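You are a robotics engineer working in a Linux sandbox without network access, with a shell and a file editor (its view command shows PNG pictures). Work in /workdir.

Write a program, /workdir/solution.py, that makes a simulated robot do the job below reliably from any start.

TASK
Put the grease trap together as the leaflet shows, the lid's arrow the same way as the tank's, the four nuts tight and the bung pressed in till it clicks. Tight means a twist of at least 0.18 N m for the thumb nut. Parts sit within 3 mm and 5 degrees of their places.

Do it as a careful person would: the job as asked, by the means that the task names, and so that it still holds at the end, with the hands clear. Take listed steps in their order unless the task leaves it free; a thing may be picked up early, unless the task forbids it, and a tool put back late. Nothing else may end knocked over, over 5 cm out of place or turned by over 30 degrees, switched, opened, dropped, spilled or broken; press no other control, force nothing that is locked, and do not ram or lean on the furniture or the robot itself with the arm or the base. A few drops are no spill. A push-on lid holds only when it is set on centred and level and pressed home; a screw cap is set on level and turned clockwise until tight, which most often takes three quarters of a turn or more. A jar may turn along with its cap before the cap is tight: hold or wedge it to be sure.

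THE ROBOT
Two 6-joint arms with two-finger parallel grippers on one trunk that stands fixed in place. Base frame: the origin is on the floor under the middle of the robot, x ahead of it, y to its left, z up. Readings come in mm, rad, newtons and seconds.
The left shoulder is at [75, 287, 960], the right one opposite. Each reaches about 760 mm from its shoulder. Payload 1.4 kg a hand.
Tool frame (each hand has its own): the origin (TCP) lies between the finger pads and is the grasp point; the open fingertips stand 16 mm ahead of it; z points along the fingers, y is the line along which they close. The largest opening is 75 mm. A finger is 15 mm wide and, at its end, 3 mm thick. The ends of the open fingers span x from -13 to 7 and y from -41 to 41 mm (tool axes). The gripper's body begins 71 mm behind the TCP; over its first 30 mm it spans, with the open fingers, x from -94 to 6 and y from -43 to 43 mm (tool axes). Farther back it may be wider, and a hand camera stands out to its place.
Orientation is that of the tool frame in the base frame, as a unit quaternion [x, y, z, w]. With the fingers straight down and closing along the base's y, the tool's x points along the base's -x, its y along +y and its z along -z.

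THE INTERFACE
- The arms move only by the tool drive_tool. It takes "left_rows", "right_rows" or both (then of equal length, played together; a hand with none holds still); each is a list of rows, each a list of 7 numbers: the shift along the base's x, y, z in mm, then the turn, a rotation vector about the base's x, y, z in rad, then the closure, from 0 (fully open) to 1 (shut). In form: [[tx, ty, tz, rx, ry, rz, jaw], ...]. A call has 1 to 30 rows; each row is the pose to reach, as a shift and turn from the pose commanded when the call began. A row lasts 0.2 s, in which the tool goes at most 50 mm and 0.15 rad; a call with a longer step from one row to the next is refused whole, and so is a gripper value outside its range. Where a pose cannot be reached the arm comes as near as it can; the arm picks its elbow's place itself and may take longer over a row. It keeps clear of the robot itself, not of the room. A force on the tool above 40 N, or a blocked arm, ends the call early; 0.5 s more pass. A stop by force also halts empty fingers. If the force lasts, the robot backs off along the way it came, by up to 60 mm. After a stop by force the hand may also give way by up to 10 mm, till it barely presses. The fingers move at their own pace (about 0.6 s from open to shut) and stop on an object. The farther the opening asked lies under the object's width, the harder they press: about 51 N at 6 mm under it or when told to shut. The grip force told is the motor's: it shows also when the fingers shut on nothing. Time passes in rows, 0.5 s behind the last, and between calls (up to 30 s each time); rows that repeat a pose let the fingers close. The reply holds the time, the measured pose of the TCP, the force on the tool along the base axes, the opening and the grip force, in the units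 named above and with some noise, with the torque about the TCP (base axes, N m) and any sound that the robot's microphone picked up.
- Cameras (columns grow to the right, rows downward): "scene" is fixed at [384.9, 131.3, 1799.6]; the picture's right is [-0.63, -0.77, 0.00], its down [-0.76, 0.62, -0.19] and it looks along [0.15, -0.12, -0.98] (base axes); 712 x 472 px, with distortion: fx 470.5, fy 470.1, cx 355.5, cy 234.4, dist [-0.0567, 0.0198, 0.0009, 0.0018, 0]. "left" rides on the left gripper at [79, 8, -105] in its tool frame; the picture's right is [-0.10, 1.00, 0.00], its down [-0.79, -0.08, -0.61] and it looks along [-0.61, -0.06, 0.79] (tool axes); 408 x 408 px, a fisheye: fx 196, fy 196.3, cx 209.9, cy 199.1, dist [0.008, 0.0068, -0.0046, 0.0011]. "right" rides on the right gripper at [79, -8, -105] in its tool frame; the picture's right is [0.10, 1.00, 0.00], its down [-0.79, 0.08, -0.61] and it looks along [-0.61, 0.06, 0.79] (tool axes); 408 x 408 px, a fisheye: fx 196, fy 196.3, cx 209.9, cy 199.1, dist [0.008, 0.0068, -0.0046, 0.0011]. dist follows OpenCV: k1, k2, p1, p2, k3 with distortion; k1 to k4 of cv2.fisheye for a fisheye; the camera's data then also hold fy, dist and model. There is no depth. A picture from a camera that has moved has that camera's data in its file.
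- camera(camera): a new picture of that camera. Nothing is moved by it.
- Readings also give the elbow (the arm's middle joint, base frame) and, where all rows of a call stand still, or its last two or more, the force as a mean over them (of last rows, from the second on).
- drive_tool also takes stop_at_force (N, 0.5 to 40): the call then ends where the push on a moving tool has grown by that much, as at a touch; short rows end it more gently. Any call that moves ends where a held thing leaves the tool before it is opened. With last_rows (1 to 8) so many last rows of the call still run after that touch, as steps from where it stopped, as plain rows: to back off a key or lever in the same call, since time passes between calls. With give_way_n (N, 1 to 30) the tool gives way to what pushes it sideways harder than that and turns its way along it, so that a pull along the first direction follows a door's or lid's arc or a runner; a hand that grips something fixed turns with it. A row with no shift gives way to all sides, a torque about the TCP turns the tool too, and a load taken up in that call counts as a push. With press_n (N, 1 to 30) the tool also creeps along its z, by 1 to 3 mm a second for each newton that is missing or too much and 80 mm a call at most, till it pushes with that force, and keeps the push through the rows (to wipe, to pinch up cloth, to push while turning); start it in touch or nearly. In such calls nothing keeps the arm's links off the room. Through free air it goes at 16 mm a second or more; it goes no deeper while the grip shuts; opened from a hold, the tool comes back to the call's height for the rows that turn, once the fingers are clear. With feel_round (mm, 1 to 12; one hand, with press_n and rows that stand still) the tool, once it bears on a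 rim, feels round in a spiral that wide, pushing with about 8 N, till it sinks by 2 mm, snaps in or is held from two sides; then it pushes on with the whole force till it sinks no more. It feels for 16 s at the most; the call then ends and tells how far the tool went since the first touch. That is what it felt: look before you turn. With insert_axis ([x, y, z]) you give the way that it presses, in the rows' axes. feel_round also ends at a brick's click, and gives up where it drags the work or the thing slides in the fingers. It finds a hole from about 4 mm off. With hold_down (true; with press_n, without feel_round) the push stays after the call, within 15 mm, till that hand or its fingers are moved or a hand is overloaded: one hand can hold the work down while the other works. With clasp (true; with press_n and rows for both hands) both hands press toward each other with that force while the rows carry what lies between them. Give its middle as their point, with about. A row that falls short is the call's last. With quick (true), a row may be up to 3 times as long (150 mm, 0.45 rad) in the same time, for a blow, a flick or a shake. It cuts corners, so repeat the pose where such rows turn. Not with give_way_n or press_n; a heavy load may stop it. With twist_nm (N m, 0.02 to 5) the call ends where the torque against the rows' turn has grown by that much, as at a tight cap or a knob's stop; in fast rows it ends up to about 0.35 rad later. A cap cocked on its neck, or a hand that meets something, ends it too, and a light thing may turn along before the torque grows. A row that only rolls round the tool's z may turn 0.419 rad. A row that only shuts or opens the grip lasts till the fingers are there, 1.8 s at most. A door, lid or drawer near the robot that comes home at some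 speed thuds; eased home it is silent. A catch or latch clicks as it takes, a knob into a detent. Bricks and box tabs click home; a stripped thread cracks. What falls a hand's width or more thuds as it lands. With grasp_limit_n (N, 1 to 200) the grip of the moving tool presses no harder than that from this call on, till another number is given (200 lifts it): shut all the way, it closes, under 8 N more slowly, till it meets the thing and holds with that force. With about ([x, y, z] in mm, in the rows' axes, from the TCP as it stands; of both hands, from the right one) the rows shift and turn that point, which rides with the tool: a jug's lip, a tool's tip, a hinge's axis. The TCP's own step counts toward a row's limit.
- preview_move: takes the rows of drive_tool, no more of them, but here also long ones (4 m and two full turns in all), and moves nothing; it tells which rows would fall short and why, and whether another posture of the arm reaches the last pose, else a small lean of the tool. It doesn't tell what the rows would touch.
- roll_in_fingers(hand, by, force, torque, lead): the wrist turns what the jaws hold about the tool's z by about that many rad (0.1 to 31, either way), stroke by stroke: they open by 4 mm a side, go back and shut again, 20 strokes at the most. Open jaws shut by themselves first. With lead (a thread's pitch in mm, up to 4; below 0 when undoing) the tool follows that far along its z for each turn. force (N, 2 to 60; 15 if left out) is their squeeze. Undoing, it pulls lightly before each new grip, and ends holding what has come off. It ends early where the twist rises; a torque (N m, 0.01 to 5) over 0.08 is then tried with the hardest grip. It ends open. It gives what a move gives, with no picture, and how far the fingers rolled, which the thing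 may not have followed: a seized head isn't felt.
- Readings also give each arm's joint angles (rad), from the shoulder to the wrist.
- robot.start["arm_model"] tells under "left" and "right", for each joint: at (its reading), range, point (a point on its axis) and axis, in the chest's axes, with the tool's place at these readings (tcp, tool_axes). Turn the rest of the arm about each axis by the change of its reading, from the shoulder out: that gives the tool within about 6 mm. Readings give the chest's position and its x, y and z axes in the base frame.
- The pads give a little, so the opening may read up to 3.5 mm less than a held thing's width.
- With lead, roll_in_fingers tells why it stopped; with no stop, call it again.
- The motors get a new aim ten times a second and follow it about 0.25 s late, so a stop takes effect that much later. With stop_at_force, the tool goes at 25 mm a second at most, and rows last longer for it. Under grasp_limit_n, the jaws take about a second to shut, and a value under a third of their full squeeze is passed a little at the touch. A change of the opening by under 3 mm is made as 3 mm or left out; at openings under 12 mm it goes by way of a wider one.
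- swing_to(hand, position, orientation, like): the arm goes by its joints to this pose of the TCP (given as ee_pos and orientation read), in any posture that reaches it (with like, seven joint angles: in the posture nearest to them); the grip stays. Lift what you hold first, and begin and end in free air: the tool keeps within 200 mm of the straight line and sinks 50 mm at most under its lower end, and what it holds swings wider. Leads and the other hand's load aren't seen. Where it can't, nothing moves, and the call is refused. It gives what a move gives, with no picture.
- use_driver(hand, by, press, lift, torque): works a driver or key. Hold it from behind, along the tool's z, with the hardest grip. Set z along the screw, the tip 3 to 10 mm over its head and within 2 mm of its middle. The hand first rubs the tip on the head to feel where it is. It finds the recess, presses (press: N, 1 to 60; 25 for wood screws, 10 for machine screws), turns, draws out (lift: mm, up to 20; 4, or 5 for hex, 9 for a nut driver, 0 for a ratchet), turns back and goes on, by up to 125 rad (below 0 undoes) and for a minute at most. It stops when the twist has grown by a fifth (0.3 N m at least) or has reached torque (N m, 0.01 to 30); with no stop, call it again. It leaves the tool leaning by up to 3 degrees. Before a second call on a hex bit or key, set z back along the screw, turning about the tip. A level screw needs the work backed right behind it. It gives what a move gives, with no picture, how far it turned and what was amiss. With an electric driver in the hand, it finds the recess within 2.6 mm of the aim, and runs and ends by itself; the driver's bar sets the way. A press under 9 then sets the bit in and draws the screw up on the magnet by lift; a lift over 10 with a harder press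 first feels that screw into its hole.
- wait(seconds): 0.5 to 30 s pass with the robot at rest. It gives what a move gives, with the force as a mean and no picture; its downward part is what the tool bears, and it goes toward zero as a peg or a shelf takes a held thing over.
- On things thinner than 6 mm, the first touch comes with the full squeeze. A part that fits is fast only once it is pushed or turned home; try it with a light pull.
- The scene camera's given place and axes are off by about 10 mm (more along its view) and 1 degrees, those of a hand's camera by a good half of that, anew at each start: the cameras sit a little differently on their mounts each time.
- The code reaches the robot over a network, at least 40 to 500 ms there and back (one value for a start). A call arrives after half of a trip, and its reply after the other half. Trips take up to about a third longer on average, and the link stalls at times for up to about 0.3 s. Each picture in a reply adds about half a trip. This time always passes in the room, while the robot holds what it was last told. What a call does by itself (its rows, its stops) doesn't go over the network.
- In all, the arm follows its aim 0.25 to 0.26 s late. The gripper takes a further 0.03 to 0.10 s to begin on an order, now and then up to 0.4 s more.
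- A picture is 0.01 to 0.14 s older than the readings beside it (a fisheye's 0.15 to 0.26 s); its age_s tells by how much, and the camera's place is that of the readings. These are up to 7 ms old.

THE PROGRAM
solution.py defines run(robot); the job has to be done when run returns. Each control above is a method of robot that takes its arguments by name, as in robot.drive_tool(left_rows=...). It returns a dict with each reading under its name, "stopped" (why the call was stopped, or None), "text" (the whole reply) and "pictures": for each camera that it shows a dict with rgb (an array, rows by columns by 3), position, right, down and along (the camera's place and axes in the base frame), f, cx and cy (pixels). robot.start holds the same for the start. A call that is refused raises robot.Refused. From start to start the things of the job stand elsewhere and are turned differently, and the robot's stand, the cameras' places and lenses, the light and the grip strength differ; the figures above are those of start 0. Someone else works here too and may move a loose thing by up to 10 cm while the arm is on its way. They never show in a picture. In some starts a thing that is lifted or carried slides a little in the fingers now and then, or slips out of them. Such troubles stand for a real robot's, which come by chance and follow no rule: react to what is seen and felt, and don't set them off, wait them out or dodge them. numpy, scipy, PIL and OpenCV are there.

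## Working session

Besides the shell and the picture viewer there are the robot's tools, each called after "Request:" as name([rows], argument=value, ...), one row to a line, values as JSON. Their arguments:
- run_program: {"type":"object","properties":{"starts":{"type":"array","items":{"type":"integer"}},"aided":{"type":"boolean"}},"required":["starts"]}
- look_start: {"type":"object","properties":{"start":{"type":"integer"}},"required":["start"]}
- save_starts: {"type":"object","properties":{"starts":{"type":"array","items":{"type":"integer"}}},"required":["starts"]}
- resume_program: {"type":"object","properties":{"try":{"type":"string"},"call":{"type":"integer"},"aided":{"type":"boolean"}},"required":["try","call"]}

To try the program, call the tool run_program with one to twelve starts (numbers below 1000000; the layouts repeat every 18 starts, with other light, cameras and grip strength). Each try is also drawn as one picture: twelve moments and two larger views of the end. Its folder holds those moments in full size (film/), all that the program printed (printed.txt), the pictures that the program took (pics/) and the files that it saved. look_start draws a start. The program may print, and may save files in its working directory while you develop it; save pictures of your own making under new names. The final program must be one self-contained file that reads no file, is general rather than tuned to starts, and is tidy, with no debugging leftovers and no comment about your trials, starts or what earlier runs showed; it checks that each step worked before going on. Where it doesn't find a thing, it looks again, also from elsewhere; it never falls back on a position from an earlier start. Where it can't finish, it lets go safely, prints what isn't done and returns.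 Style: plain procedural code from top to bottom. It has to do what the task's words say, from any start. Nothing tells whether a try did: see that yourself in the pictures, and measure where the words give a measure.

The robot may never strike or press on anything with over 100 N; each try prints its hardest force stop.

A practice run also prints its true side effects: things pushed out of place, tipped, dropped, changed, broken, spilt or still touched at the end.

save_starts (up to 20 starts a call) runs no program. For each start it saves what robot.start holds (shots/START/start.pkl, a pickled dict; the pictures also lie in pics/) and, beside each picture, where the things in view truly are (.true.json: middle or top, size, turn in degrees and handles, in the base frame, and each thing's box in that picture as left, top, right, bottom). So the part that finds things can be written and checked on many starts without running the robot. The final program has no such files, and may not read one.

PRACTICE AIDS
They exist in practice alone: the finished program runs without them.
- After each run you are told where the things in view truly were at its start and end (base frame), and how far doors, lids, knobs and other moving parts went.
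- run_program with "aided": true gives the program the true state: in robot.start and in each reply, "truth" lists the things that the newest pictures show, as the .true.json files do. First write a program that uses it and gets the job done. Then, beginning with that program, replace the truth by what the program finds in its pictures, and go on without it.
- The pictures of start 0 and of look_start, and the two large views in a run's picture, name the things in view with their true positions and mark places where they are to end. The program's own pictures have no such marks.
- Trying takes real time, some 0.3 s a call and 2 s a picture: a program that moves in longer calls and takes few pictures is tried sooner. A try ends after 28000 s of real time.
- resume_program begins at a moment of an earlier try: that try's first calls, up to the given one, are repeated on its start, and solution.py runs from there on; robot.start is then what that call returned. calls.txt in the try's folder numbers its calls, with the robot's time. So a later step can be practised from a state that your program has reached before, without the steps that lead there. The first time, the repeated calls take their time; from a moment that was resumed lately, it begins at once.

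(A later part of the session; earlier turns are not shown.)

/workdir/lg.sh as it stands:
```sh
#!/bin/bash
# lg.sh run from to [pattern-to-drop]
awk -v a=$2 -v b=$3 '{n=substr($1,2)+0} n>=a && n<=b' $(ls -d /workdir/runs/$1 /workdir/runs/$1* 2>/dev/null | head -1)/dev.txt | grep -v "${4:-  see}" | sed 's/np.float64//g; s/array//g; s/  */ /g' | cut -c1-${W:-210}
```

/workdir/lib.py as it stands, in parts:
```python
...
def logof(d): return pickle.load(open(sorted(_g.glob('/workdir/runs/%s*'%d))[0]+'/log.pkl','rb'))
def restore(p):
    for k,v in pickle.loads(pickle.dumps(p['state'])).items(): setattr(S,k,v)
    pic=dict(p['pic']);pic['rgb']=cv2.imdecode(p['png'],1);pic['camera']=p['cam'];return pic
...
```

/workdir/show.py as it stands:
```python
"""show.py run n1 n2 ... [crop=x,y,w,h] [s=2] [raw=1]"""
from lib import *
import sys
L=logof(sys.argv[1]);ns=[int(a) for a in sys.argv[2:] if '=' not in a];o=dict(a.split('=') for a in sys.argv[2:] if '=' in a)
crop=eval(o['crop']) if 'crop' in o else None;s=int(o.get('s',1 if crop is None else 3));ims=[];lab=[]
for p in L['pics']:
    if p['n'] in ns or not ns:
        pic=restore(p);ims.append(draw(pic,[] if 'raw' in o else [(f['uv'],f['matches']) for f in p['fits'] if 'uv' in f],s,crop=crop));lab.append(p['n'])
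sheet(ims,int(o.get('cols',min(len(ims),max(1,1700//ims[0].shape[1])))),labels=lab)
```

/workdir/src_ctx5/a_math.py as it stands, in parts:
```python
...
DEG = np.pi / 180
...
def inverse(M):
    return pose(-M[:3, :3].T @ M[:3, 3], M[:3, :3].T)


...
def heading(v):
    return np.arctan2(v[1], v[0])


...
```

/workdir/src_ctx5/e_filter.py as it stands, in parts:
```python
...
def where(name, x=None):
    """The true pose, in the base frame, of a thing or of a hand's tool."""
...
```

```bash
cd /workdir && sed -i 's#ls -d /workdir/runs/$1 /workdir/runs/$1\* 2>/dev/null | head -1#ls -d /workdir/runs/$1* | sort | head -1#' lg.sh && cat > lq.sh <<'E'
#!/bin/bash
# lq.sh run from to : compact log
./lg.sh $1 $2 $3 "  see\|  load\|^ \|^$\|^<\|^During\|^Trace\|^SystemExit${4:+\\|$4}" | sed 's/ F \[.*open/ open/; s/ lag \[.*//; s/\.00//g' | cut -c1-${W:-150}
E
chmod +x lq.sh; ./lq.sh 034_start1 0 200
```

```text
[0] == done finding the kit t=0 real=4
[0] far 0 445.20
[0] == done bringing the tank within reach t=0 real=4
[0] plan screen -4.99 left lean 0.0 [ 0. -42. 75.] 72 take reach/room 27 10.70 short 24 leave reach/room [37, 78] -1.30
[4] plan screen -5.17 left lean 0.0 [ 0. -42. 75.] 72 take reach/room 29 11.10 short 24 leave reach/room [26, 69] -1.30
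[6] crept 1.61
[10] truth screen [289.5 24.9 0. ] yaw 0 tilt 0 | belief [290.4 23.5 0.4] yaw 0.2 tilt 0.2
[12] closing in [ 5.7 2.5 -2.1 -0.2 0.1 1.2] open 25.80 grip 0.10
[16] closing in [ 0.6 -0.5 0. 0.2 0.2 -0.1] open 25.80 grip 0
[16] closed in [ 0.6 -0.5 0. 0.2 0.2 -0.1]
[16] == round screen t=32 real=22
[17] shut open 2.40 grip 52.60
[18] lifted 0 20.54 [ 4.6 1.3 2.7 -0.4 0.2 0. ] open 2.40 grip 51.60
[20] truth screen [289.6 20.6 28. ] yaw 0 tilt 1 | belief [289.8 19.3 29.8] yaw 0.6 tilt 0.5
[20] == took screen t=37 real=25
[23] truth screen [-36.7 -4.9 143. ] yaw 0 tilt 7 | belief [-36.8 -3. 145. ] yaw -0.4 tilt 7.8
[25] truth screen [-36. -4.2 122. ] yaw 0 tilt 7 | belief [-35.8 -3. 124.7] yaw -0.3 tilt 7.6
[29] truth screen [-36. -1.3 126. ] yaw 0 tilt 8 | belief [-35.7 -0.8 128.9] yaw 0.1 tilt 8.2
[35] truth screen [-34.6 -1.3 81. ] yaw 0 tilt 0 | belief [-35.4 -1. 82.6] yaw 0.2 tilt 0.1
[35] in slot [ -0.2 -61. 64.7 -0.6 59. 64.6] open 2.40 grip 52.10
[37] truth screen [-34.6 -1.3 40. ] yaw 0 tilt 0 | belief [-34.8 0.2 41.3] yaw -0.0 tilt 0.3
[37] down 24 0 [ 0.2 23.3 0. ] open 2.40 grip 52
[41] truth screen [-35.3 -0.6 18. ] yaw 0 tilt 0 | belief [-35.1 -0.3 19.6] yaw -0.4 tilt 0.4
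[41] left True [0.1 1.6 0.4]
[41] == done screen t=74 real=46
[41] plan baffle 24.67 left lean 0.0 [ 0. 0. 71.] 36 take reach/room 33 22.50 short 0 leave reach/room [181, 131] 19.50
[45] truth baffle [189.8 25.2 0. ] yaw 0 tilt 0 | belief [190.1 24.4 0.1] yaw -0.7 tilt 0.1
[47] closing in [-0.5 -0.8 -1.6 -0. 0. 0.1] open 26.50 grip 0.20
[47] closed in [-0.5 -0.8 -1.6 -0. 0. 0.1]
[47] == round baffle t=87 real=55
[48] shut open 2.10 grip 51.50
[49] lifted 0 24.80 [-0.2 -0.4 1.6 -0. -0. -0.3] open 2.10 grip 51.90
[51] truth baffle [190.6 21.7 34. ] yaw 0 tilt 0 | belief [191.1 24.5 35.3] yaw -1.1 tilt 0.8
[51] == took baffle t=93 real=58
[54] truth baffle [ 9.9 -2.7 149. ] yaw 1 tilt 8 | belief [ 9.9 0.2 150.9] yaw 0.2 tilt 8.7
[56] truth baffle [ 10.7 -3.3 127. ] yaw 1 tilt 7 | belief [ 10.6 -0.1 128.4] yaw 0.2 tilt 8.3
[58] truth baffle [ 10. -4.1 127. ] yaw 0 tilt 7 | belief [ 10.4 -0.9 128. ] yaw -0.1 tilt 8.0
[64] truth baffle [ 9.9 -1.2 85. ] yaw 1 tilt 0 | belief [10.6 1.9 85.5] yaw 0.2 tilt 0.8
[64] in slot [ 0.8 -57.5 66.7 0.5 62.5 68.4] open 2.10 grip 51.80
[66] truth baffle [ 9.9 -1.2 18. ] yaw 1 tilt 0 | belief [10.6 2.2 18.7] yaw -0.1 tilt 0.9
[66] down 0 0 [3. 0.7 0. ] open 2.10 grip 51.80
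[70] truth baffle [ 9.9 -1.2 18. ] yaw 0 tilt 0 | belief [10.1 -0.1 19.6] yaw -0.1 tilt 0.1
[70] left True [0.1 1.6 0.1]
[70] == done baffle t=126 real=79
[70] plan weir 8.32 left lean -2.5 [ -2.5 -15. 56.9] 36 take reach/room 12 7.80 short 0 leave reach/room [162, 118] 5
[78] truth weir [239.3 24.7 0. ] yaw 0 tilt 0 | belief [240.1 23.9 0.5] yaw -0.7 tilt 0.5
[80] closing in [ 4.6 3.4 1.6 -0.7 0.4 0.5] open 26 grip 0.10
[85] closing in [-1.3 -1.3 -0. 0.5 -0.3 -0.2] open 26 grip 0.10
[90] closing in [ 3.7 2.9 1.8 -0.3 0.3 0.6] open 26 grip 0
[92] closed in [ 1.1 0.7 0.4 0.1 -0. 0.1]
[92] == round weir t=155 real=92
[93] shut open 2.10 grip 52
[94] lifted 0 30.78 [-4.4 -2.5 -2.3 0.5 -0.5 -0.6] open 2 grip 51.90
[96] truth weir [243.6 23.3 46. ] yaw 0 tilt 5 | belief [244. 25.5 48.1] yaw -0.6 tilt 4.8
[96] == took weir t=160 real=95
[99] truth weir [ 54.5 -1.2 148. ] yaw 0 tilt 8 | belief [ 54.9 1.6 151. ] yaw -0.0 tilt 8.6
[101] truth weir [ 55.2 -0.5 126. ] yaw 1 tilt 7 | belief [ 56.2 1.6 128.9] yaw 0.3 tilt 8.4
[105] truth weir [ 55.2 -1.9 127. ] yaw 0 tilt 7 | belief [ 55.5 0.3 129.2] yaw -0.1 tilt 8.2
[111] truth weir [55.2 -0.5 84. ] yaw 0 tilt 0 | belief [54.8 2.3 85.4] yaw 0.2 tilt 0.5
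[111] in slot [ 0.1 -57.4 66.9 -0.4 62.6 67.9] open 2 grip 52.30
[113] truth weir [55.1 1. 18. ] yaw 0 tilt 0 | belief [55.7 3.1 19.7] yaw 0.0 tilt 0.8
[113] down 0 0 [3.7 1.7 0. ] open 2 grip 51.50
[117] truth weir [55.1 1. 18. ] yaw 0 tilt 0 | belief [55.2 -0.1 20.2] yaw -0.1 tilt 0.2
[117] left True [0.1 2.2 0.2]
[117] == done weir t=196 real=114
[117] plan strainer 4.02 left lean 0.0 [ 0. 0. 86.5] 15 take reach/room 32 37 short 20 leave reach/room [143, 73] -1.40
[121] truth strainer [ 215.6 -116.5 0. ] yaw 90 tilt 0 | belief [ 215.5 -116.7 -0. ] yaw 0.8 tilt 0.3
[123] closing in [ 1.2 0.5 0. 0.2 -0.1 0. ] open 72 grip 0
[126] closing in [-0.7 0.2 -1.3 -0.1 -0.2 0.1] open 72 grip 0.10
[126] closed in [-0.7 0.2 -1.3 -0.1 -0.2 0.1]
[126] == round strainer t=207 real=120
[127] shut open 51.50 grip 51.70
[127] TROUBLE strainer the strainer is not in the fingers
[127] == trouble strainer t=209 real=120
[129] plan strainer 4.06 left lean 0.0 [ 0. 0. 86.5] 15 take reach/room 32 37 short 20 leave reach/room [142, 72] -1.40
[134] truth strainer [ 214.9 -115.8 0. ] yaw 90 tilt 0 | belief [ 215.2 -116.8 -0.2] yaw 0.7 tilt 0.3
[136] closing in [ 1.1 -0.5 0.7 0.1 0.1 -0.3] open 71.50 grip 0
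[136] closed in [ 1.1 -0.5 0.7 0.1 0.1 -0.3]
[136] == round strainer t=220 real=125
[137] shut open 57.10 grip 51.60
[138] lifted 0 19.64 [ 3.8 -0.1 5.5 0.4 0.7 -0.2] open 57.10 grip 52.10
[139] lifted 1.50 28.52 [-1.8 1. -2.1 -0.2 -0.1 0.1] open 57.10 grip 52.20
[141] truth strainer [ 212.8 -117.9 35. ] yaw 90 tilt 1 | belief [ 212.9 -117.6 35.9] yaw 0.6 tilt 0.7
[141] == took strainer t=227 real=129
[144] TROUBLE strainer the strainer has left the fingers
[144] == trouble strainer t=234 real=132
[145] !! heard: thud
[148] guess strainer [354.6 458.8 753. ] 42.93 89 0.65 12.90
[148] guess strainer [512.6 578.8 741. ] 33.96 84 0.51 1.89
[148] guess strainer [508.6 490.8 741. ] 128.14 21 0.52 0.85
[148] guess strainer [354.6 500.8 753. ] 132.63 114 0.50 5.37
[148] guess strainer [542.6 494.8 741. ] -42.28 31 0.49 0.24
[150] guess strainer [344.9 494.8 753. ] 38.41 137 0.62 12.70
[150] guess strainer [304.9 522.8 753. ] 51.86 124 0.56 0.84
[150] guess strainer [274.9 426.8 753. ] 42.89 109 0.60 11.72
[150] guess strainer [294.9 400.8 753. ] 101.19 128 0.43 -4.04
[150] guess strainer [280.9 382.8 753. ] 132.59 136 0.46 0.16
[152] guess strainer [269. 404.8 753. ] 38.39 129 0.56 5.28
[152] guess strainer [265. 514.8 753. ] 42.87 106 0.58 11.05
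[152] guess strainer [323. 456.8 753. ] 51.84 88 0.46 -3.79
[154] guess strainer [507. 580.8 741. ] 29.41 70 0.55 2.72
[154] guess strainer [279. 502.8 753. ] 38.38 113 0.60 11.19
[154] guess strainer [291. 488.8 753. ] 42.86 114 0.51 5.74
[154] guess strainer [257. 478.8 753. ] 47.35 119 0.60 11.47
[154] guess strainer [545. 570.8 741. ] 123.59 53 0.57 4.23
[154] guess strainer [359. 548.8 753. ] -37.86 85 0.53 1.68
[156] guess strainer [665.1 177.4 753. ] 42.93 89 0.72 13.96
[156] guess strainer [635.1 207.4 753. ] 47.41 79 0.73 11.69
[156] guess strainer [311.1 451.4 753. ] 42.93 56 0.72 10.77
[156] guess strainer [673.1 213.4 753. ] -46.77 65 0.70 9.54
[156] guess strainer [709.1 175.4 753. ] -46.77 74 0.68 9.84
[156] guess strainer [709.1 133.4 753. ] 42.93 86 0.59 5.94
[156] plan strainer -39.52 left lean 0.0 [ 0. 0. 86.5] 55 take reach/room -2 15.60 short 20 leave reach/room [79, 139] -1.30
[158] guess strainer [666.1 245.7 753. ] 56.63 132 0.42 -3.25
[158] guess strainer [610.1 263.7 753. ] 61.12 157 0.46 -0.05
[158] guess strainer [590.1 227.7 753. ] 61.12 195 0.42 -6.68
[158] guess strainer [714.1 207.7 753. ] 52.15 169 0.45 -1.15
[158] guess strainer [592.1 203.7 753. ] 88.03 250 0.43 -5.21
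[158] guess strainer [618.1 303.7 753. ] 79.06 105 0.49 2.80
[160] guess strainer [626.2 193.6 753. ] 38.69 137 0.59 10.90
[160] guess strainer [650.2 167.6 753. ] 43.17 124 0.58 12.94
[160] guess strainer [598.2 223.6 753. ] 47.66 133 0.57 5.65
[160] guess strainer [646.2 211.6 753. ] -46.52 125 0.64 16.60
[160] guess strainer [620.2 239.6 753. ] -46.52 142 0.58 11.25
[160] guess strainer [802.2 31.6 741. ] -28.58 92 0.43 -2.45
[162] guess strainer [604.1 265.7 753. ] 47.68 111 0.68 16.77
[162] guess strainer [654.1 249.7 753. ] -46.50 117 0.66 17
[162] guess strainer [634.1 233.7 753. ] 43.19 116 0.63 9.03
[162] guess strainer [626.1 243.7 753. ] 56.65 125 0.50 -0.63
[162] guess strainer [658.1 207.7 753. ] 38.71 106 0.54 7.66
[162] guess strainer [628.1 277.7 753. ] 132.89 95 0.68 15.09
[164] guess strainer [640.1 131.7 753. ] 43.18 122 0.55 9.62
[164] guess strainer [618.1 155.7 753. ] 38.70 125 0.62 11.63
[164] guess strainer [586.1 187.7 753. ] 47.67 124 0.66 11.38
[164] guess strainer [602.1 171.7 753. ] 43.18 121 0.57 2.90
[164] guess strainer [640.1 169.7 753. ] -46.51 116 0.56 8.13
[164] guess strainer [602.1 203.7 753. ] 47.67 119 0.55 4.98
[166] guess strainer [570.2 239.6 753. ] 38.70 96 0.61 6.99
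[166] guess strainer [624.2 215.6 753. ] -46.52 116 0.58 8.23
[166] guess strainer [608.2 203.6 753. ] 43.18 111 0.56 4.36
[166] guess strainer [632.2 173.6 753. ] 38.70 109 0.57 7.78
[166] guess strainer [596.2 215.6 753. ] 16.27 107 0.52 0.74
[166] guess strainer [596.2 263.6 753. ] 43.18 92 0.62 10.27
[168] TROUBLE strainer the strainer was not where it was thought to be
[168] == trouble strainer t=291 real=163
[168] EXC Traceback (most recent call last):
[168] end real=163
```

```bash
cd /workdir && ./lq.sh 034_start6 0 400 "guess\|drag\|closing" | cut -c1-135
```

```text
[0] == done finding the kit t=0 real=4
[0] far 0 656.92
[5] crept 1.75
[24] closed in [-0.6 0.1 -0.1 0. 0. -0.1]
[25] stud open 5.20 grip 50.20
[52] far 0 582.48
[52] == done bringing the tank within reach t=68 real=43
[52] plan screen 27.13 right lean 0.0 [ 0. 0. 69.] 36 take reach/room 101 23 short 0 leave reach/room [69, 32] 18.50
[57] plan screen 27.58 right lean 0.0 [ 0. 0. 69.] 32 take reach/room 93 24.20 short 0 leave reach/room [55, 19] 20.90
[62] truth screen [300.8 -44.4 0. ] yaw -20 tilt 0 | belief [300.8 -46.6 0.4] yaw -20.4 tilt 0.8
[64] closed in [-1. -0.9 -0.2 -0.1 -0.3 -0. ]
[64] == round screen t=102 real=65
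[65] shut open 2.40 grip 50.20
[66] lifted 0 24.52 [0.5 0. 1.4 0.1 0. 0. ] open 2.40 grip 49.50
[68] truth screen [299. -51.1 31. ] yaw -20 tilt 0 | belief [299.3 -52.3 32.3] yaw -20.4 tilt 0.4
[68] == took screen t=108 real=68
[71] truth screen [-34.5 -5.2 140. ] yaw 1 tilt 7 | belief [-35.2 -3.3 141.3] yaw 0.0 tilt 7.4
[73] truth screen [-35.5 -5. 126. ] yaw 1 tilt 7 | belief [-35.2 -2.4 126.8] yaw 0.1 tilt 7.8
[78] truth screen [-36.2 -3.8 127. ] yaw 1 tilt 7 | belief [-35.5 -1.4 127.4] yaw 0.1 tilt 8.1
[84] truth screen [-34.5 -1.1 85. ] yaw 1 tilt 0 | belief [-34.4 1.2 85.5] yaw 0.1 tilt 0.8
[84] in slot [ 0.7 -58.2 66.7 0.6 61.8 68.3] open 2.40 grip 49.90
[86] truth screen [-35.2 0.1 18. ] yaw 1 tilt 1 | belief [-34.9 2. 18.9] yaw 0.1 tilt 1.0
[86] down 0 0 [2.7 0.9 0. ] open 2.40 grip 50.20
[90] truth screen [-35.2 0.1 18. ] yaw 1 tilt 0 | belief [-35.2 -0.2 24.1] yaw -0.0 tilt 0.4
[90] left True [0.1 6.1 0.4]
[90] TROUBLE screen the screen does not sit in its place
[90] == trouble screen t=148 real=91
[92] plan screen 26.46 right lean 0.0 [ 0. 0. 69.] 32 take reach/room 55 21.80 short 0 leave reach/room [55, 17] 20.90
[96] truth screen [-35.2 0.1 18. ] yaw 1 tilt 0 | belief [-35.5 -0.5 23.9] yaw 0.0 tilt 0.6
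[103] closed in [ 0.4 -1. 0.3 -0. -0.1 -0. ]
[103] == round screen t=170 real=102
[104] shut open 2.40 grip 49.90
[105] lifted 0 22.05 [ 1.1 -0.8 4. 0.1 0.1 0.1] open 2.40 grip 50
[107] truth screen [-34.5 -1.1 50. ] yaw 0 tilt 1 | belief [-35.4 -0.4 55.1] yaw -0.6 tilt 1.9
[107] == took screen t=175 real=105
[110] truth screen [-33.5 -1.4 136. ] yaw 1 tilt 6 | belief [-33.3 -1.2 141.1] yaw -0.1 tilt 7.4
[112] SLID
[112] truth screen [-33.8 -2.3 117. ] yaw 1 tilt 6 | belief [-33.5 -4. 117.8] yaw 0.2 tilt 5.6
[117] SLID
[117] truth screen [-36.1 0.4 127. ] yaw 1 tilt 9 | belief [-36.2 0.6 130.8] yaw 0.3 tilt 10.5
[122] truth screen [-35.9 -2.8 124. ] yaw 1 tilt 7 | belief [-35.5 -2.8 127.1] yaw 0.4 tilt 8.5
[126] truth screen [-34.5 -1.1 124. ] yaw 1 tilt 7 | belief [-34.1 -1.2 127.6] yaw -0.1 tilt 8.6
[132] truth screen [-35.2 0.1 82. ] yaw 1 tilt 1 | belief [-34.8 0.8 85.8] yaw -0.1 tilt 0.6
[132] in slot [ 0.1 -58.8 67.2 0.3 61.2 68.4] open 2.40 grip 50.20
[134] truth screen [-35.2 0.1 19. ] yaw 1 tilt 1 | belief [-35.1 0.9 22.3] yaw 0.1 tilt 0.8
[134] down 0 0 [1.5 4.3 0. ] open 2.40 grip 49.90
[138] truth screen [-34.9 1.1 18. ] yaw 1 tilt 0 | belief [-35.2 -0. 18.1] yaw 0.2 tilt 0.2
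[138] left True [0. 0.1 0.2]
[138] == done screen t=222 real=132
[138] plan baffle 27.34 right lean 0.0 [ 0. 0. 71.] 32 take reach/room 88 24.20 short 0 leave reach/room [66, 27] 19.40
[144] truth baffle [206.5 -9.8 0. ] yaw -20 tilt 0 | belief [206.8 -10.6 -0.3] yaw -20.2 tilt 0.3
[146] closed in [-0.4 1.1 -1.5 -0.1 -0.2 0.1]
[146] == round baffle t=238 real=144
[147] shut open 2.10 grip 49.30
[148] lifted 0 25.63 [-1. 0.1 1.1 0.1 -0.1 -0. ] open 2.10 grip 49.70
[150] truth baffle [205. -15.6 35. ] yaw -20 tilt 0 | belief [205.1 -15. 35.6] yaw -20.3 tilt 1.0
[150] == took baffle t=244 real=148
[153] truth baffle [ 8.7 -2.3 149. ] yaw 0 tilt 8 | belief [ 8.5 -1.3 150.5] yaw -0.2 tilt 8.2
[155] truth baffle [ 10.2 -0.7 130. ] yaw 0 tilt 8 | belief [ 9.8 0.4 131.6] yaw -0.1 tilt 8.6
[157] truth baffle [ 8.7 -2.3 126. ] yaw 1 tilt 7 | belief [ 9.4 -1.6 127. ] yaw 0.2 tilt 8.1
[163] truth baffle [ 9.5 0.6 86. ] yaw 0 tilt 0 | belief [ 9.4 1.7 86.6] yaw 0.0 tilt 0.6
[163] in slot [ -0.7 -57.9 68. -0.7 62.1 69.2] open 2.10 grip 49.90
[165] truth baffle [ 9.7 1.5 20. ] yaw 0 tilt 0 | belief [ 9.2 2.6 20.5] yaw -0.0 tilt 1.0
[165] down 0 0 [3.4 2.5 0. ] open 2.10 grip 49.80
[169] truth baffle [ 9.5 0.6 18. ] yaw 0 tilt 0 | belief [10.3 0.3 19.4] yaw -0.5 tilt 0.5
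[169] left True [0.7 1.4 0.5]
[169] == done baffle t=280 real=168
[169] plan weir 27.24 right lean 0.0 [ 0. 0. 51.] 28 take reach/room 81 22.30 short 0 leave reach/room [62, 26] 14.70
[174] truth weir [253.5 -27.6 0. ] yaw -20 tilt 0 | belief [253.9 -28.1 -0.1] yaw -20.4 tilt 0.4
[176] closed in [-0.3 0.4 -1.3 -0.1 -0. -0.1]
[176] == round weir t=295 real=178
[177] shut open 2.10 grip 50.20
[178] lifted 0 25.19 [-2.1 -0.4 2.1 0.1 -0.4 0.2] open 2.10 grip 50.10
[180] truth weir [253. -29.5 34. ] yaw -20 tilt 0 | belief [253. -29.1 34.9] yaw -20.3 tilt 1.1
[180] == took weir t=301 real=182
[183] truth weir [ 54.8 -0.2 150. ] yaw 0 tilt 8 | belief [ 55.1 1.1 150.7] yaw -0.2 tilt 8.3
[185] truth weir [ 55.3 1.7 132. ] yaw 1 tilt 8 | belief [ 55.2 3.7 133.3] yaw 0.1 tilt 9.0
[187] truth weir [ 55.3 -2.4 128. ] yaw 0 tilt 7 | belief [ 55.2 -0.3 128.5] yaw -0.2 tilt 7.9
[193] truth weir [54.1 1. 86. ] yaw 0 tilt 0 | belief [54.9 2.6 86.5] yaw -0.1 tilt 0.4
[193] in slot [ -0.2 -57.1 68.1 0.1 62.9 68.9] open 2.10 grip 50.50
[195] truth weir [55.1 0.8 20. ] yaw 0 tilt 0 | belief [55.6 3.1 20.4] yaw -0.4 tilt 0.6
[195] down 0 0 [3.5 2.4 0. ] open 2.10 grip 50
[199] truth weir [55.1 0.8 18. ] yaw 0 tilt 0 | belief [55.4 -0. 19. ] yaw -0.3 tilt 0.3
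[199] left True [0.2 1. 0.3]
[199] == done weir t=337 real=205
[199] plan strainer -3.32 right lean 0.0 [ 0. -0. 86.5] 40 take reach/room 67 37 short 20 leave reach/room [69, 29] -1.50
[201] crept 2.05
[205] truth strainer [ 182.1 -151.3 0. ] yaw 70 tilt 0 | belief [ 180. -152.9 -0.6] yaw -20.2 tilt 0.4
[209] closed in [ 0.3 0.5 1.5 -0.2 -0. 0.2]
[209] == round strainer t=351 real=212
[210] shut open 57 grip 50.70
[211] lifted 0 22.78 [ 1.9 -0. 2.6 -0.1 0.3 -0. ] open 57 grip 49.80
[213] truth strainer [ 188.8 -153.1 33. ] yaw 70 tilt 0 | belief [ 186.9 -154.9 33.9] yaw 159.6 tilt 0.4
[213] == took strainer t=357 real=215
[216] truth strainer [-71.9 -5.6 132. ] yaw 1 tilt 1 | belief [-72. -4.7 133.6] yaw 89.9 tilt 1.5
[218] truth strainer [-72.6 -4.4 114. ] yaw 1 tilt 1 | belief [-71.9 -1.9 115.5] yaw 90.1 tilt 1.2
[223] truth strainer [-72.3 0.7 124. ] yaw 1 tilt 0 | belief [-72.2 1.9 124.1] yaw 89.8 tilt 0.2
[226] truth strainer [-72.8 -1.2 122. ] yaw 1 tilt 1 | belief [-72.7 0.1 122.6] yaw 89.9 tilt 0.5
[228] truth strainer [-71.4 -3.7 75. ] yaw 1 tilt 1 | belief [-71.2 -1.9 75.9] yaw 89.9 tilt 1.0
[230] SLID
[230] truth strainer [-70.4 -3.9 36. ] yaw 1 tilt 1 | belief [-71.3 -1.6 38.9] yaw 90.0 tilt 2.1
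[235] SLID
[235] truth strainer [-72.3 -3.4 36. ] yaw 1 tilt 1 | belief [-72. 0.3 39.7] yaw 90.3 tilt 2.7
[240] SLID
[240] truth strainer [-72.1 -2.4 36. ] yaw 1 tilt 2 | belief [-72.4 0.4 40.3] yaw 90.0 tilt 2.7
[245] SLID
[245] truth strainer [-72.1 -2.4 35. ] yaw 1 tilt 2 | belief [-72.5 -1.6 37.3] yaw 90.2 tilt 0.6
[245] 22 open 57 grip 50.20
[249] truth strainer [-72.1 -2.4 18. ] yaw 1 tilt 0 | belief [-72.7 -1.5 19.4] yaw 91.0 tilt 0.2
[249] left True [1.5 1.4 0.2]
[249] == done strainer t=404 real=245
[249] plan pipe 1.95 right lean 0.0 [ 0. 0. 72.] 50 take reach/room 73 37 short 0 leave reach/room [93, 57] 2.30
[256] truth pipe [ 286. -188.4 0. ] yaw -20 tilt 0 | belief [ 286.1 -189.9 -0.3] yaw -20.2 tilt 0.3
[261] closed in [ 0.7 -0.3 0.3 -0.2 0.2 0.1]
[261] == round pipe t=423 real=255
[262] shut open 26.20 grip 50.20
[263] lifted 0 27.31 [-2.3 -0.6 0.8 0.1 -0.4 0. ] open 26.20 grip 49.70
[265] truth pipe [ 285.5 -190.4 40. ] yaw -20 tilt 1 | belief [ 284.9 -193.3 41.1] yaw 9.2 tilt 0.6
[265] == took pipe t=429 real=258
[268] SLID
[268] truth pipe [ 84.6 -0.9 136. ] yaw -29 tilt 0 | belief [ 84.4 -2.6 137. ] yaw 0.1 tilt 0.9
[270] truth pipe [83.2 1.5 61. ] yaw -29 tilt 1 | belief [82.5 0. 62.2] yaw 0.2 tilt 0.3
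[272] truth pipe [84.9 0. 43. ] yaw -29 tilt 1 | belief [83.3 -1.5 43.9] yaw 0.0 tilt 0.2
[277] truth pipe [84.9 0. 40. ] yaw -29 tilt 1 | belief [83.6 -1.3 41. ] yaw 0.1 tilt 0.2
[282] truth pipe [84.2 1.3 43. ] yaw -29 tilt 1 | belief [82.6 -0.4 43.7] yaw -0.0 tilt 0.5
[284] truth pipe [84.2 1.3 43. ] yaw -29 tilt 1 | belief [83.4 -0.5 44.1] yaw -0.0 tilt 0.4
[288] truth pipe [84.2 1.3 37. ] yaw -29 tilt 1 | belief [82.6 -0.5 38.1] yaw 0.4 tilt 0.4
[290] truth pipe [83.9 0.3 24. ] yaw -29 tilt 0 | belief [83.8 -1.1 25.8] yaw -0.3 tilt 0.7
[293] truth pipe [83.9 0.3 18. ] yaw -29 tilt 1 | belief [83.9 -0.7 18.3] yaw -0.2 tilt 0.3
[296] truth pipe [84.2 1.3 18. ] yaw -29 tilt 0 | belief [83.2 -0.2 19.5] yaw -0.2 tilt 0.1
[296] left True [0.9 1.5 0.1]
[296] == done pipe t=471 real=283
[296] far 0 582.81
[296] plan lid 13.37 left lean 0.0 [ 0. 0. 16.] 55 take reach/room 163 8.50 short 0 leave reach/room [40, 32] 10.70
[305] truth lid [-241.2 81.2 0. ] yaw 70 tilt 0 | belief [-241.2 82.9 -0.5] yaw 69.8 tilt 0.2
[320] closed in [-0.7 -0.8 0.2 0. -0.2 0.1]
[320] == round lid t=505 real=295
[321] shut open 15.70 grip 50.60
[322] lifted 0 23.38 [ 2.6 -1. 0.9 0. 0.1 0.3] open 15.70 grip 50.50
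[324] truth lid [-243. 74.4 33. ] yaw 70 tilt 0 | belief [-243.4 75.9 33.4] yaw 70.0 tilt 0.1
[324] == took lid t=510 real=298
[327] truth lid [ 4.5 -64.4 146. ] yaw 0 tilt 1 | belief [ 3.8 -65.7 147.2] yaw -0.5 tilt 1.2
[330] truth lid [ 3.2 4.3 151. ] yaw 1 tilt 3 | belief [ 1.8 2.8 151.9] yaw 0.0 tilt 3.1
[334] depths [ -3.3 -10.6 -17.9 -10.7] [ 0.4 0.5 142.6] tilt [-1.9 2.9]
[336] truth lid [ -0.7 1.2 128. ] yaw 1 tilt 4 | belief [ -1.3 1.9 130.6] yaw 0.5 tilt 4.1
[336] depths [ 8.2 4.8 -5.4 -2.1] [ -1.1 0.8 130.6] tilt [-0.9 4. ]
[338] truth lid [ 0.3 1. 118. ] yaw 0 tilt 2 | belief [ -0.4 0.5 119. ] yaw -0.0 tilt 1.9
[338] depths [12.2 17.2 13.8 8.8] [ -0.8 0.2 119. ] tilt [1.3 1.3]
[340] truth lid [ 0. 0. 113.] yaw 0 tilt 0 | belief [ -0.6 -0.7 114.2] yaw 0.1 tilt 0.0
[340] [17.8 17.8 17.8 17.8]
[343] truth lid [ 0. 0. 113.] yaw 0 tilt 0 | belief [ -1.2 -0.5 114.2] yaw 0.0 tilt 0.4
[343] left True [1.3 0.2 0.4]
[343] == done lid t=550 real=322
[343] far 0 575.39
[343] plan nut 1 3.04 left lean 0.0 [ 0. 0. 11.2] 45 take reach/room 163 3.20 short 0 leave reach/room [68, 59] 7.30
[343] plan nut 2 -18.37 left lean 0.0 [ 0. 0. 11.2] 45 take reach/room 136 -1.70 short 0 leave reach/room [68, 59] 7.30
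[343] plan nut 3 2.05 left lean 0.0 [ 0. 0. 11.2] 45 take reach/room 89 3.30 short 0 leave reach/room [68, 59] 7.30
[343] plan nut 4 8.27 left lean 0.0 [-0. 0. 11.1] 40 take reach/room 59 3.30 short 0 leave reach/room [46, 38] 7.20
[343] plan nut 4 8.27 left lean 0.0 [-0. 0. 11.1] 40 take reach/room 59 3.30 short 0 leave reach/room [46, 38] 7.20
[351] truth nut 4 [ 21.4 -124.8 0. ] yaw -20 tilt 0 | belief [ 20.7 -125.3 -0.6] yaw -20.1 tilt 0.3
[367] closed in [-7.2 -4.9 -2.3 0.9 -2.7 -0.4]
[367] TROUBLE far left nut the fingers do not get round the nut 4
[367] == trouble far left nut t=586 real=346
[369] far 0 575.47
[369] plan nut 1 3.06 left lean 0.0 [ 0. 0. 11.2] 45 take reach/room 162 3.20 short 0 leave reach/room [68, 59] 7.20
[369] plan nut 2 -18.92 left lean 0.0 [ 0. 0. 11.2] 45 take reach/room 136 -1.80 short 0 leave reach/room [68, 59] 7.20
[369] plan nut 3 2.01 left lean 0.0 [ 0. 0. 11.2] 45 take reach/room 89 3.30 short 0 leave reach/room [68, 59] 7.20
[369] plan nut 4 10.87 left lean 0.0 [-0. 0. 11.1] 40 take reach/room 58 4 short 0 leave reach/room [46, 38] 7.10
[369] plan nut 4 10.87 left lean 0.0 [-0. 0. 11.1] 40 take reach/room 58 4 short 0 leave reach/room [46, 38] 7.10
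[375] truth nut 4 [ 21.2 -125.8 0. ] yaw -20 tilt 0 | belief [ 20.3 -117.5 1.2] yaw -18.3 tilt 0.4
[391] closed in [-3.6 -1.3 -7.7 -0.8 -1.7 0.2]
[391] TROUBLE far left nut the fingers do not get round the nut 4
[391] == trouble far left nut t=618 real=368
[391] EXC Traceback (most recent call last):
[391] end real=368
```

```bash
cd /workdir && python3 - <<'E'
from lib import *
L=logof('034_start1')
print([(c['n'],c['out']['left_opening']) for c in L['calls'] if 126<c['n']<146])
E
python3 show.py 034_start1 126 136 141 144 s=3 crop=90,60,240,240 cols=2 raw=1
```

```text
[(127, 51.5), (128, 63.6), (129, 63.6), (130, 71.5), (132, 71.5), (134, 71.5), (135, 71.5), (137, 57.1), (138, 57.1), (139, 57.1), (140, 57.1), (142, 51.5), (145, 62.4)]
```

View /workdir/v/a.png

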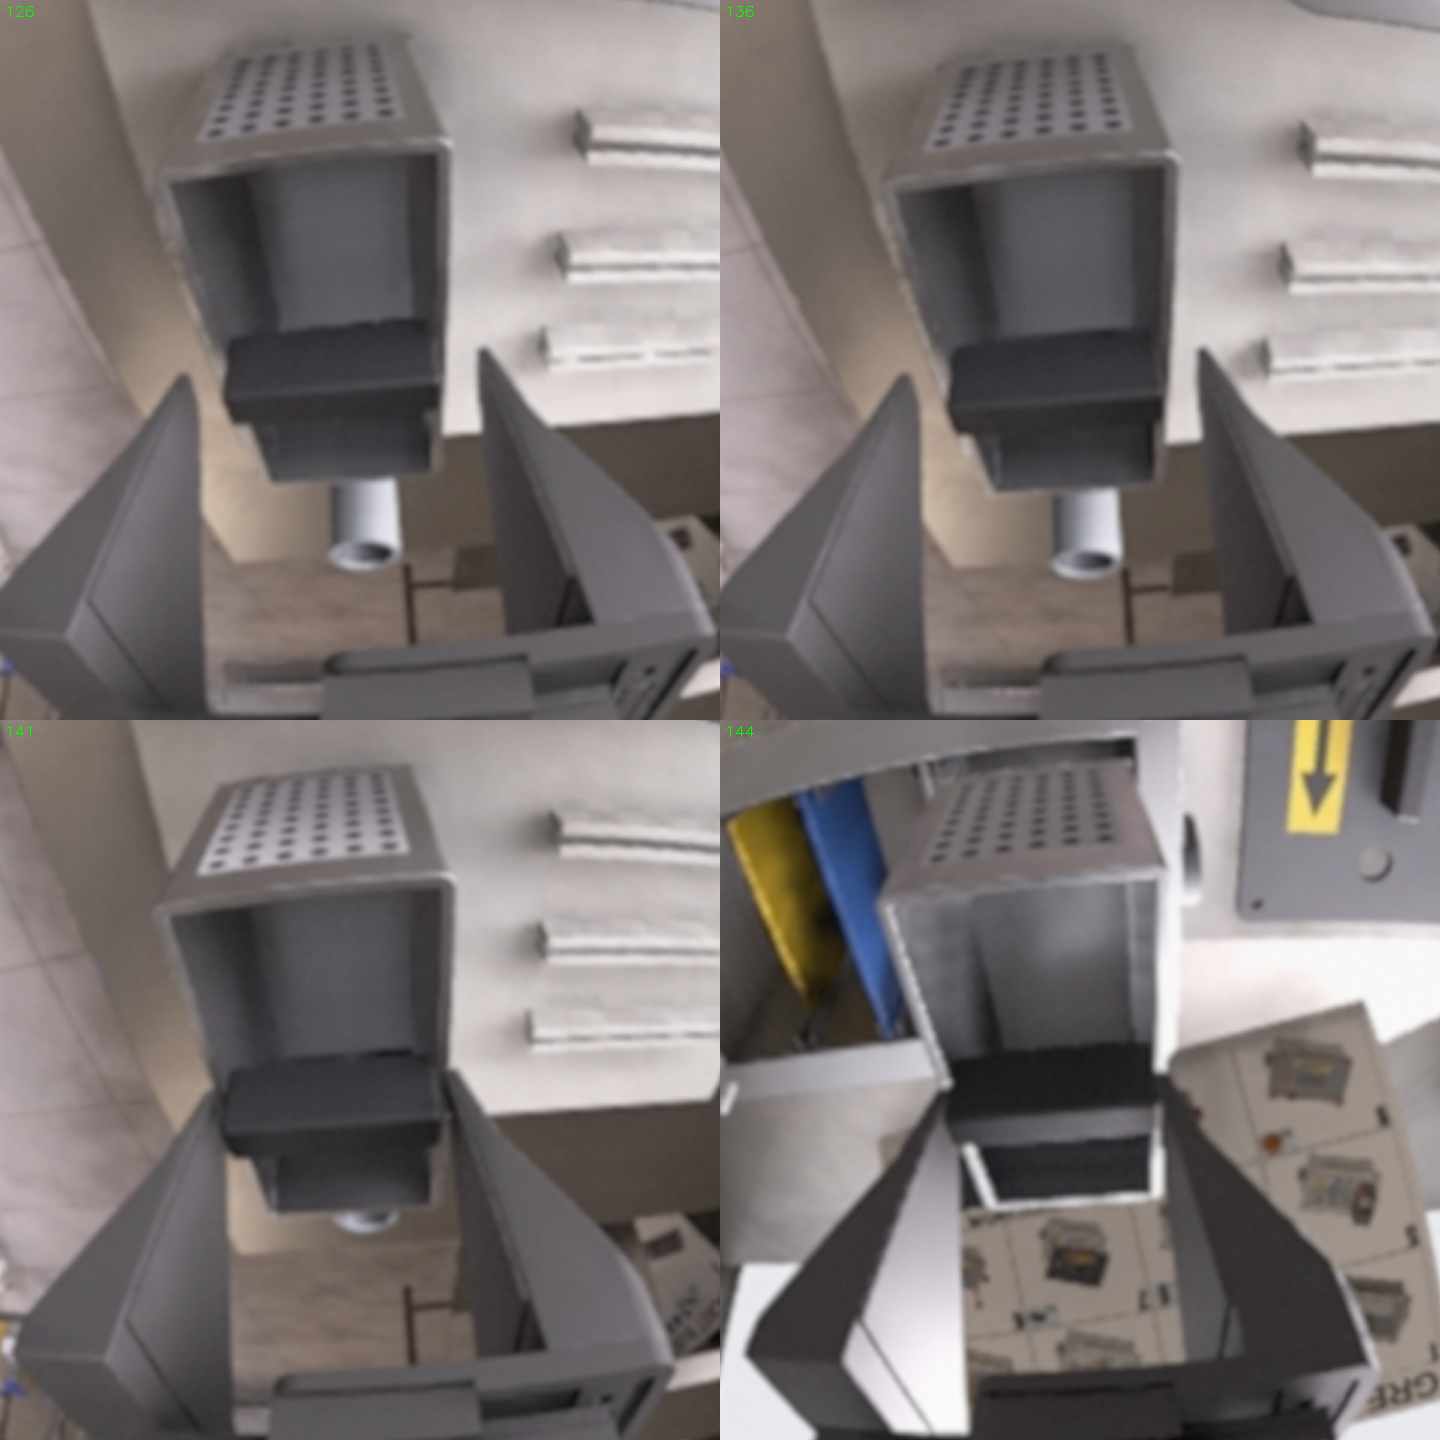

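```bash
cd /workdir && python3 show.py 034_start6 226 240 351 355 367 375 s=2 cols=3 crop=40,20,330,300; ./lg.sh 034_start6 344 376 "xxx" | grep -v plan | sed 's/ F \[.*lag/ lag/' | cut -c1-130
```

```text
[345] see left board True 189 0.85 [-2.4 2.3 1.1 0.2 0.5 0.1]
[345] see left tank True 172 0.86 [ 2.7 -1.5 -0.4 -0. -0.1 -0. ]
[345] see left nut 4 True 47 0.87 [-1.2 0.6 0.2 -0. 0. 0. ]
[347] see left board True 173 0.79 [-0.3 -0.4 -0.3 0. -0. 0.1]
[347] see left tank True 134 0.83 [ 1. -0.4 -0.1 -0. -0.1 -0. ]
[347] see left nut 4 True 50 0.86 [ 0. -0.1 0.3 -0.1 -0. 0.1]
[351] truth nut 4 [ 21.4 -124.8 0. ] yaw -20.00 tilt 0 | belief [ 20.7 -125.3 -0.6] yaw -20.1 tilt 0.3
[353] see left board True 163 0.84 [-1.4 -0.2 -0.7 0. 0.1 0.2]
[353] see left tank True 124 0.79 [ 0.7 -0.1 -0. -0. -0. -0.2]
[353] see left nut 4 True 55 0.86 [-0.6 -0.2 0.3 -0.1 0. 0.2]
[353] see left left True 120 0.89 [-0. -0. -0.2 -0. -0. 0. ]
[353] closing in [-5.4 -3.2 -6.1 0.6 -0.6 0.1] lag [ -7.4 28.7 -14.1 -10.8 -10.2 -5.7]
[358] see left board True 161 0.77 [-0.4 -0.6 -0.7 -0.1 0. 0. ]
[358] see left tank True 121 0.78 [ 1. -0.2 -0.2 -0.1 -0.1 -0.2]
[358] see left nut 4 True 56 0.86 [ 0. -0.3 0.1 -0.1 0. 0.2]
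[358] see left left True 118 0.87 [-0. -0. -0. -0. -0. 0.]
[358] closing in [-6.9 -4.2 -3.9 0.7 -1.8 -0.2] lag [-18.2 44.7 17.7 32.3 -33.2 7.8]
[363] see left board True 160 0.79 [-0.2 -0.3 -0.3 -0. -0. 0.1]
[363] see left tank True 124 0.81 [ 0.4 -0.1 -0.1 -0. -0. -0.1]
[363] see left nut 4 True 56 0.87 [ 0.1 -0.3 0.1 -0.1 -0. 0.2]
[363] see left left True 118 0.89 [-0. -0. -0. -0. -0. 0.]
[363] closing in [-7.1 -4.4 -3.4 0.8 -2.1 -0.2] lag [-17.9 44.8 26.7 38.7 -34.6 19.9]
[367] closed in [-7.2 -4.9 -2.3 0.9 -2.7 -0.4]
[367] TROUBLE far left nut the fingers do not get round the nut 4
[367] == trouble far left nut t=586 real=346
[369] far 0 575.47
[371] see left board True 191 0.82 [ 1.2 -1.4 -1.3 -0.2 -0.1 -0.1]
[371] see left tank False 187 0.36 [0. 0. 0. 0. 0. 0.]
[371] guess nut 4 [ 435.6 -110.8 753. ] -94.24 46 0.86 13.68
[371] guess nut 4 [ 419.6 -108.8 753. ] -94.24 46 0.89 5.09
[371] see left nut 4 True 45 0.86 [ 0.9 -2.3 1.1 0. 0. 0.5]
[373] see left board True 171 0.83 [ 0.1 -2.1 -2.7 -0.3 0.1 -0.1]
[373] see left tank False 169 0.40 [0. 0. 0. 0. 0. 0.]
[373] see left nut 4 True 52 0.83 [-0.2 -2.5 1.6 -0. 0. 0.4]
[375] truth nut 4 [ 21.2 -125.8 0. ] yaw -20.00 tilt 0 | belief [ 20.3 -117.5 1.2] yaw -18.3 tilt 0.4
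```

View /workdir/v/a.png

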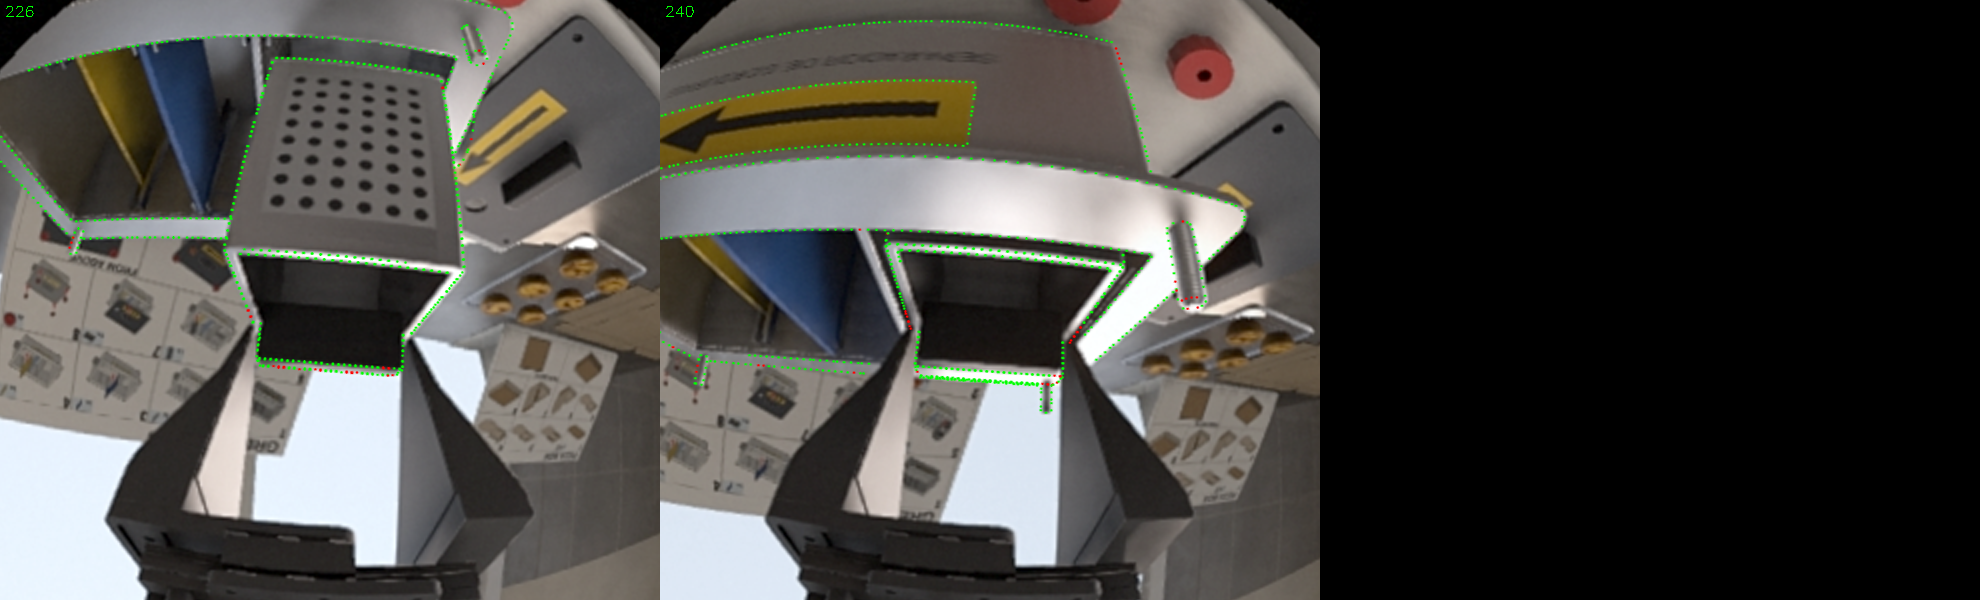

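```bash
cd /workdir && python3 show.py 034_start6 347 363 371 s=2 cols=3 crop=40,0,330,300; python3 - <<'E'
from lib import *
L=logof('034_start6')
for p in L['pics']:
    if p['n'] in (343,345,353,363,371,373,391):
        restore(p);M=inverse(where('board'))@where('tank');t={x['name']:x for x in p['truth']}
        print(p['n'],M[:3,3].round(1),round(heading(M[:3,0])/DEG,1),[(x['centre'],x['yaw'],x['tilt']) for k,x in t.items() if 'tank' in k or 'lid' in k])
E
```

```text
343 [-10.6   6.6   0.4] 20.2 [([548.0, -56.0, 818.0], -75.0, 0), ([548.0, -56.0, 881.0], -75.0, 0)]
345 [-11.1   6.9   0.5] 20.3 [([548.0, -56.0, 818.0], -75.0, 0), ([548.0, -56.0, 881.0], -75.0, 0)]
353 [-9.2  6.5  0.4] 20.3 [([548.0, -56.0, 818.0], -75.0, 0), ([549.0, -56.0, 881.0], -75.0, 0)]
363 [-8.6  6.8  0.4] 20.0 [([548.0, -56.0, 818.0], -75.0, 0), ([549.0, -56.0, 881.0], -75.0, 0)]
371 [-8.4  6.8  0.4] 19.9 [([549.0, -56.0, 818.0], -75.0, 0), ([549.0, -56.0, 881.0], -75.0, 0)]
373 [-8.5  7.1  0.4] 19.9 [([549.0, -56.0, 818.0], -75.0, 0), ([549.0, -56.0, 881.0], -75.0, 0)]
```

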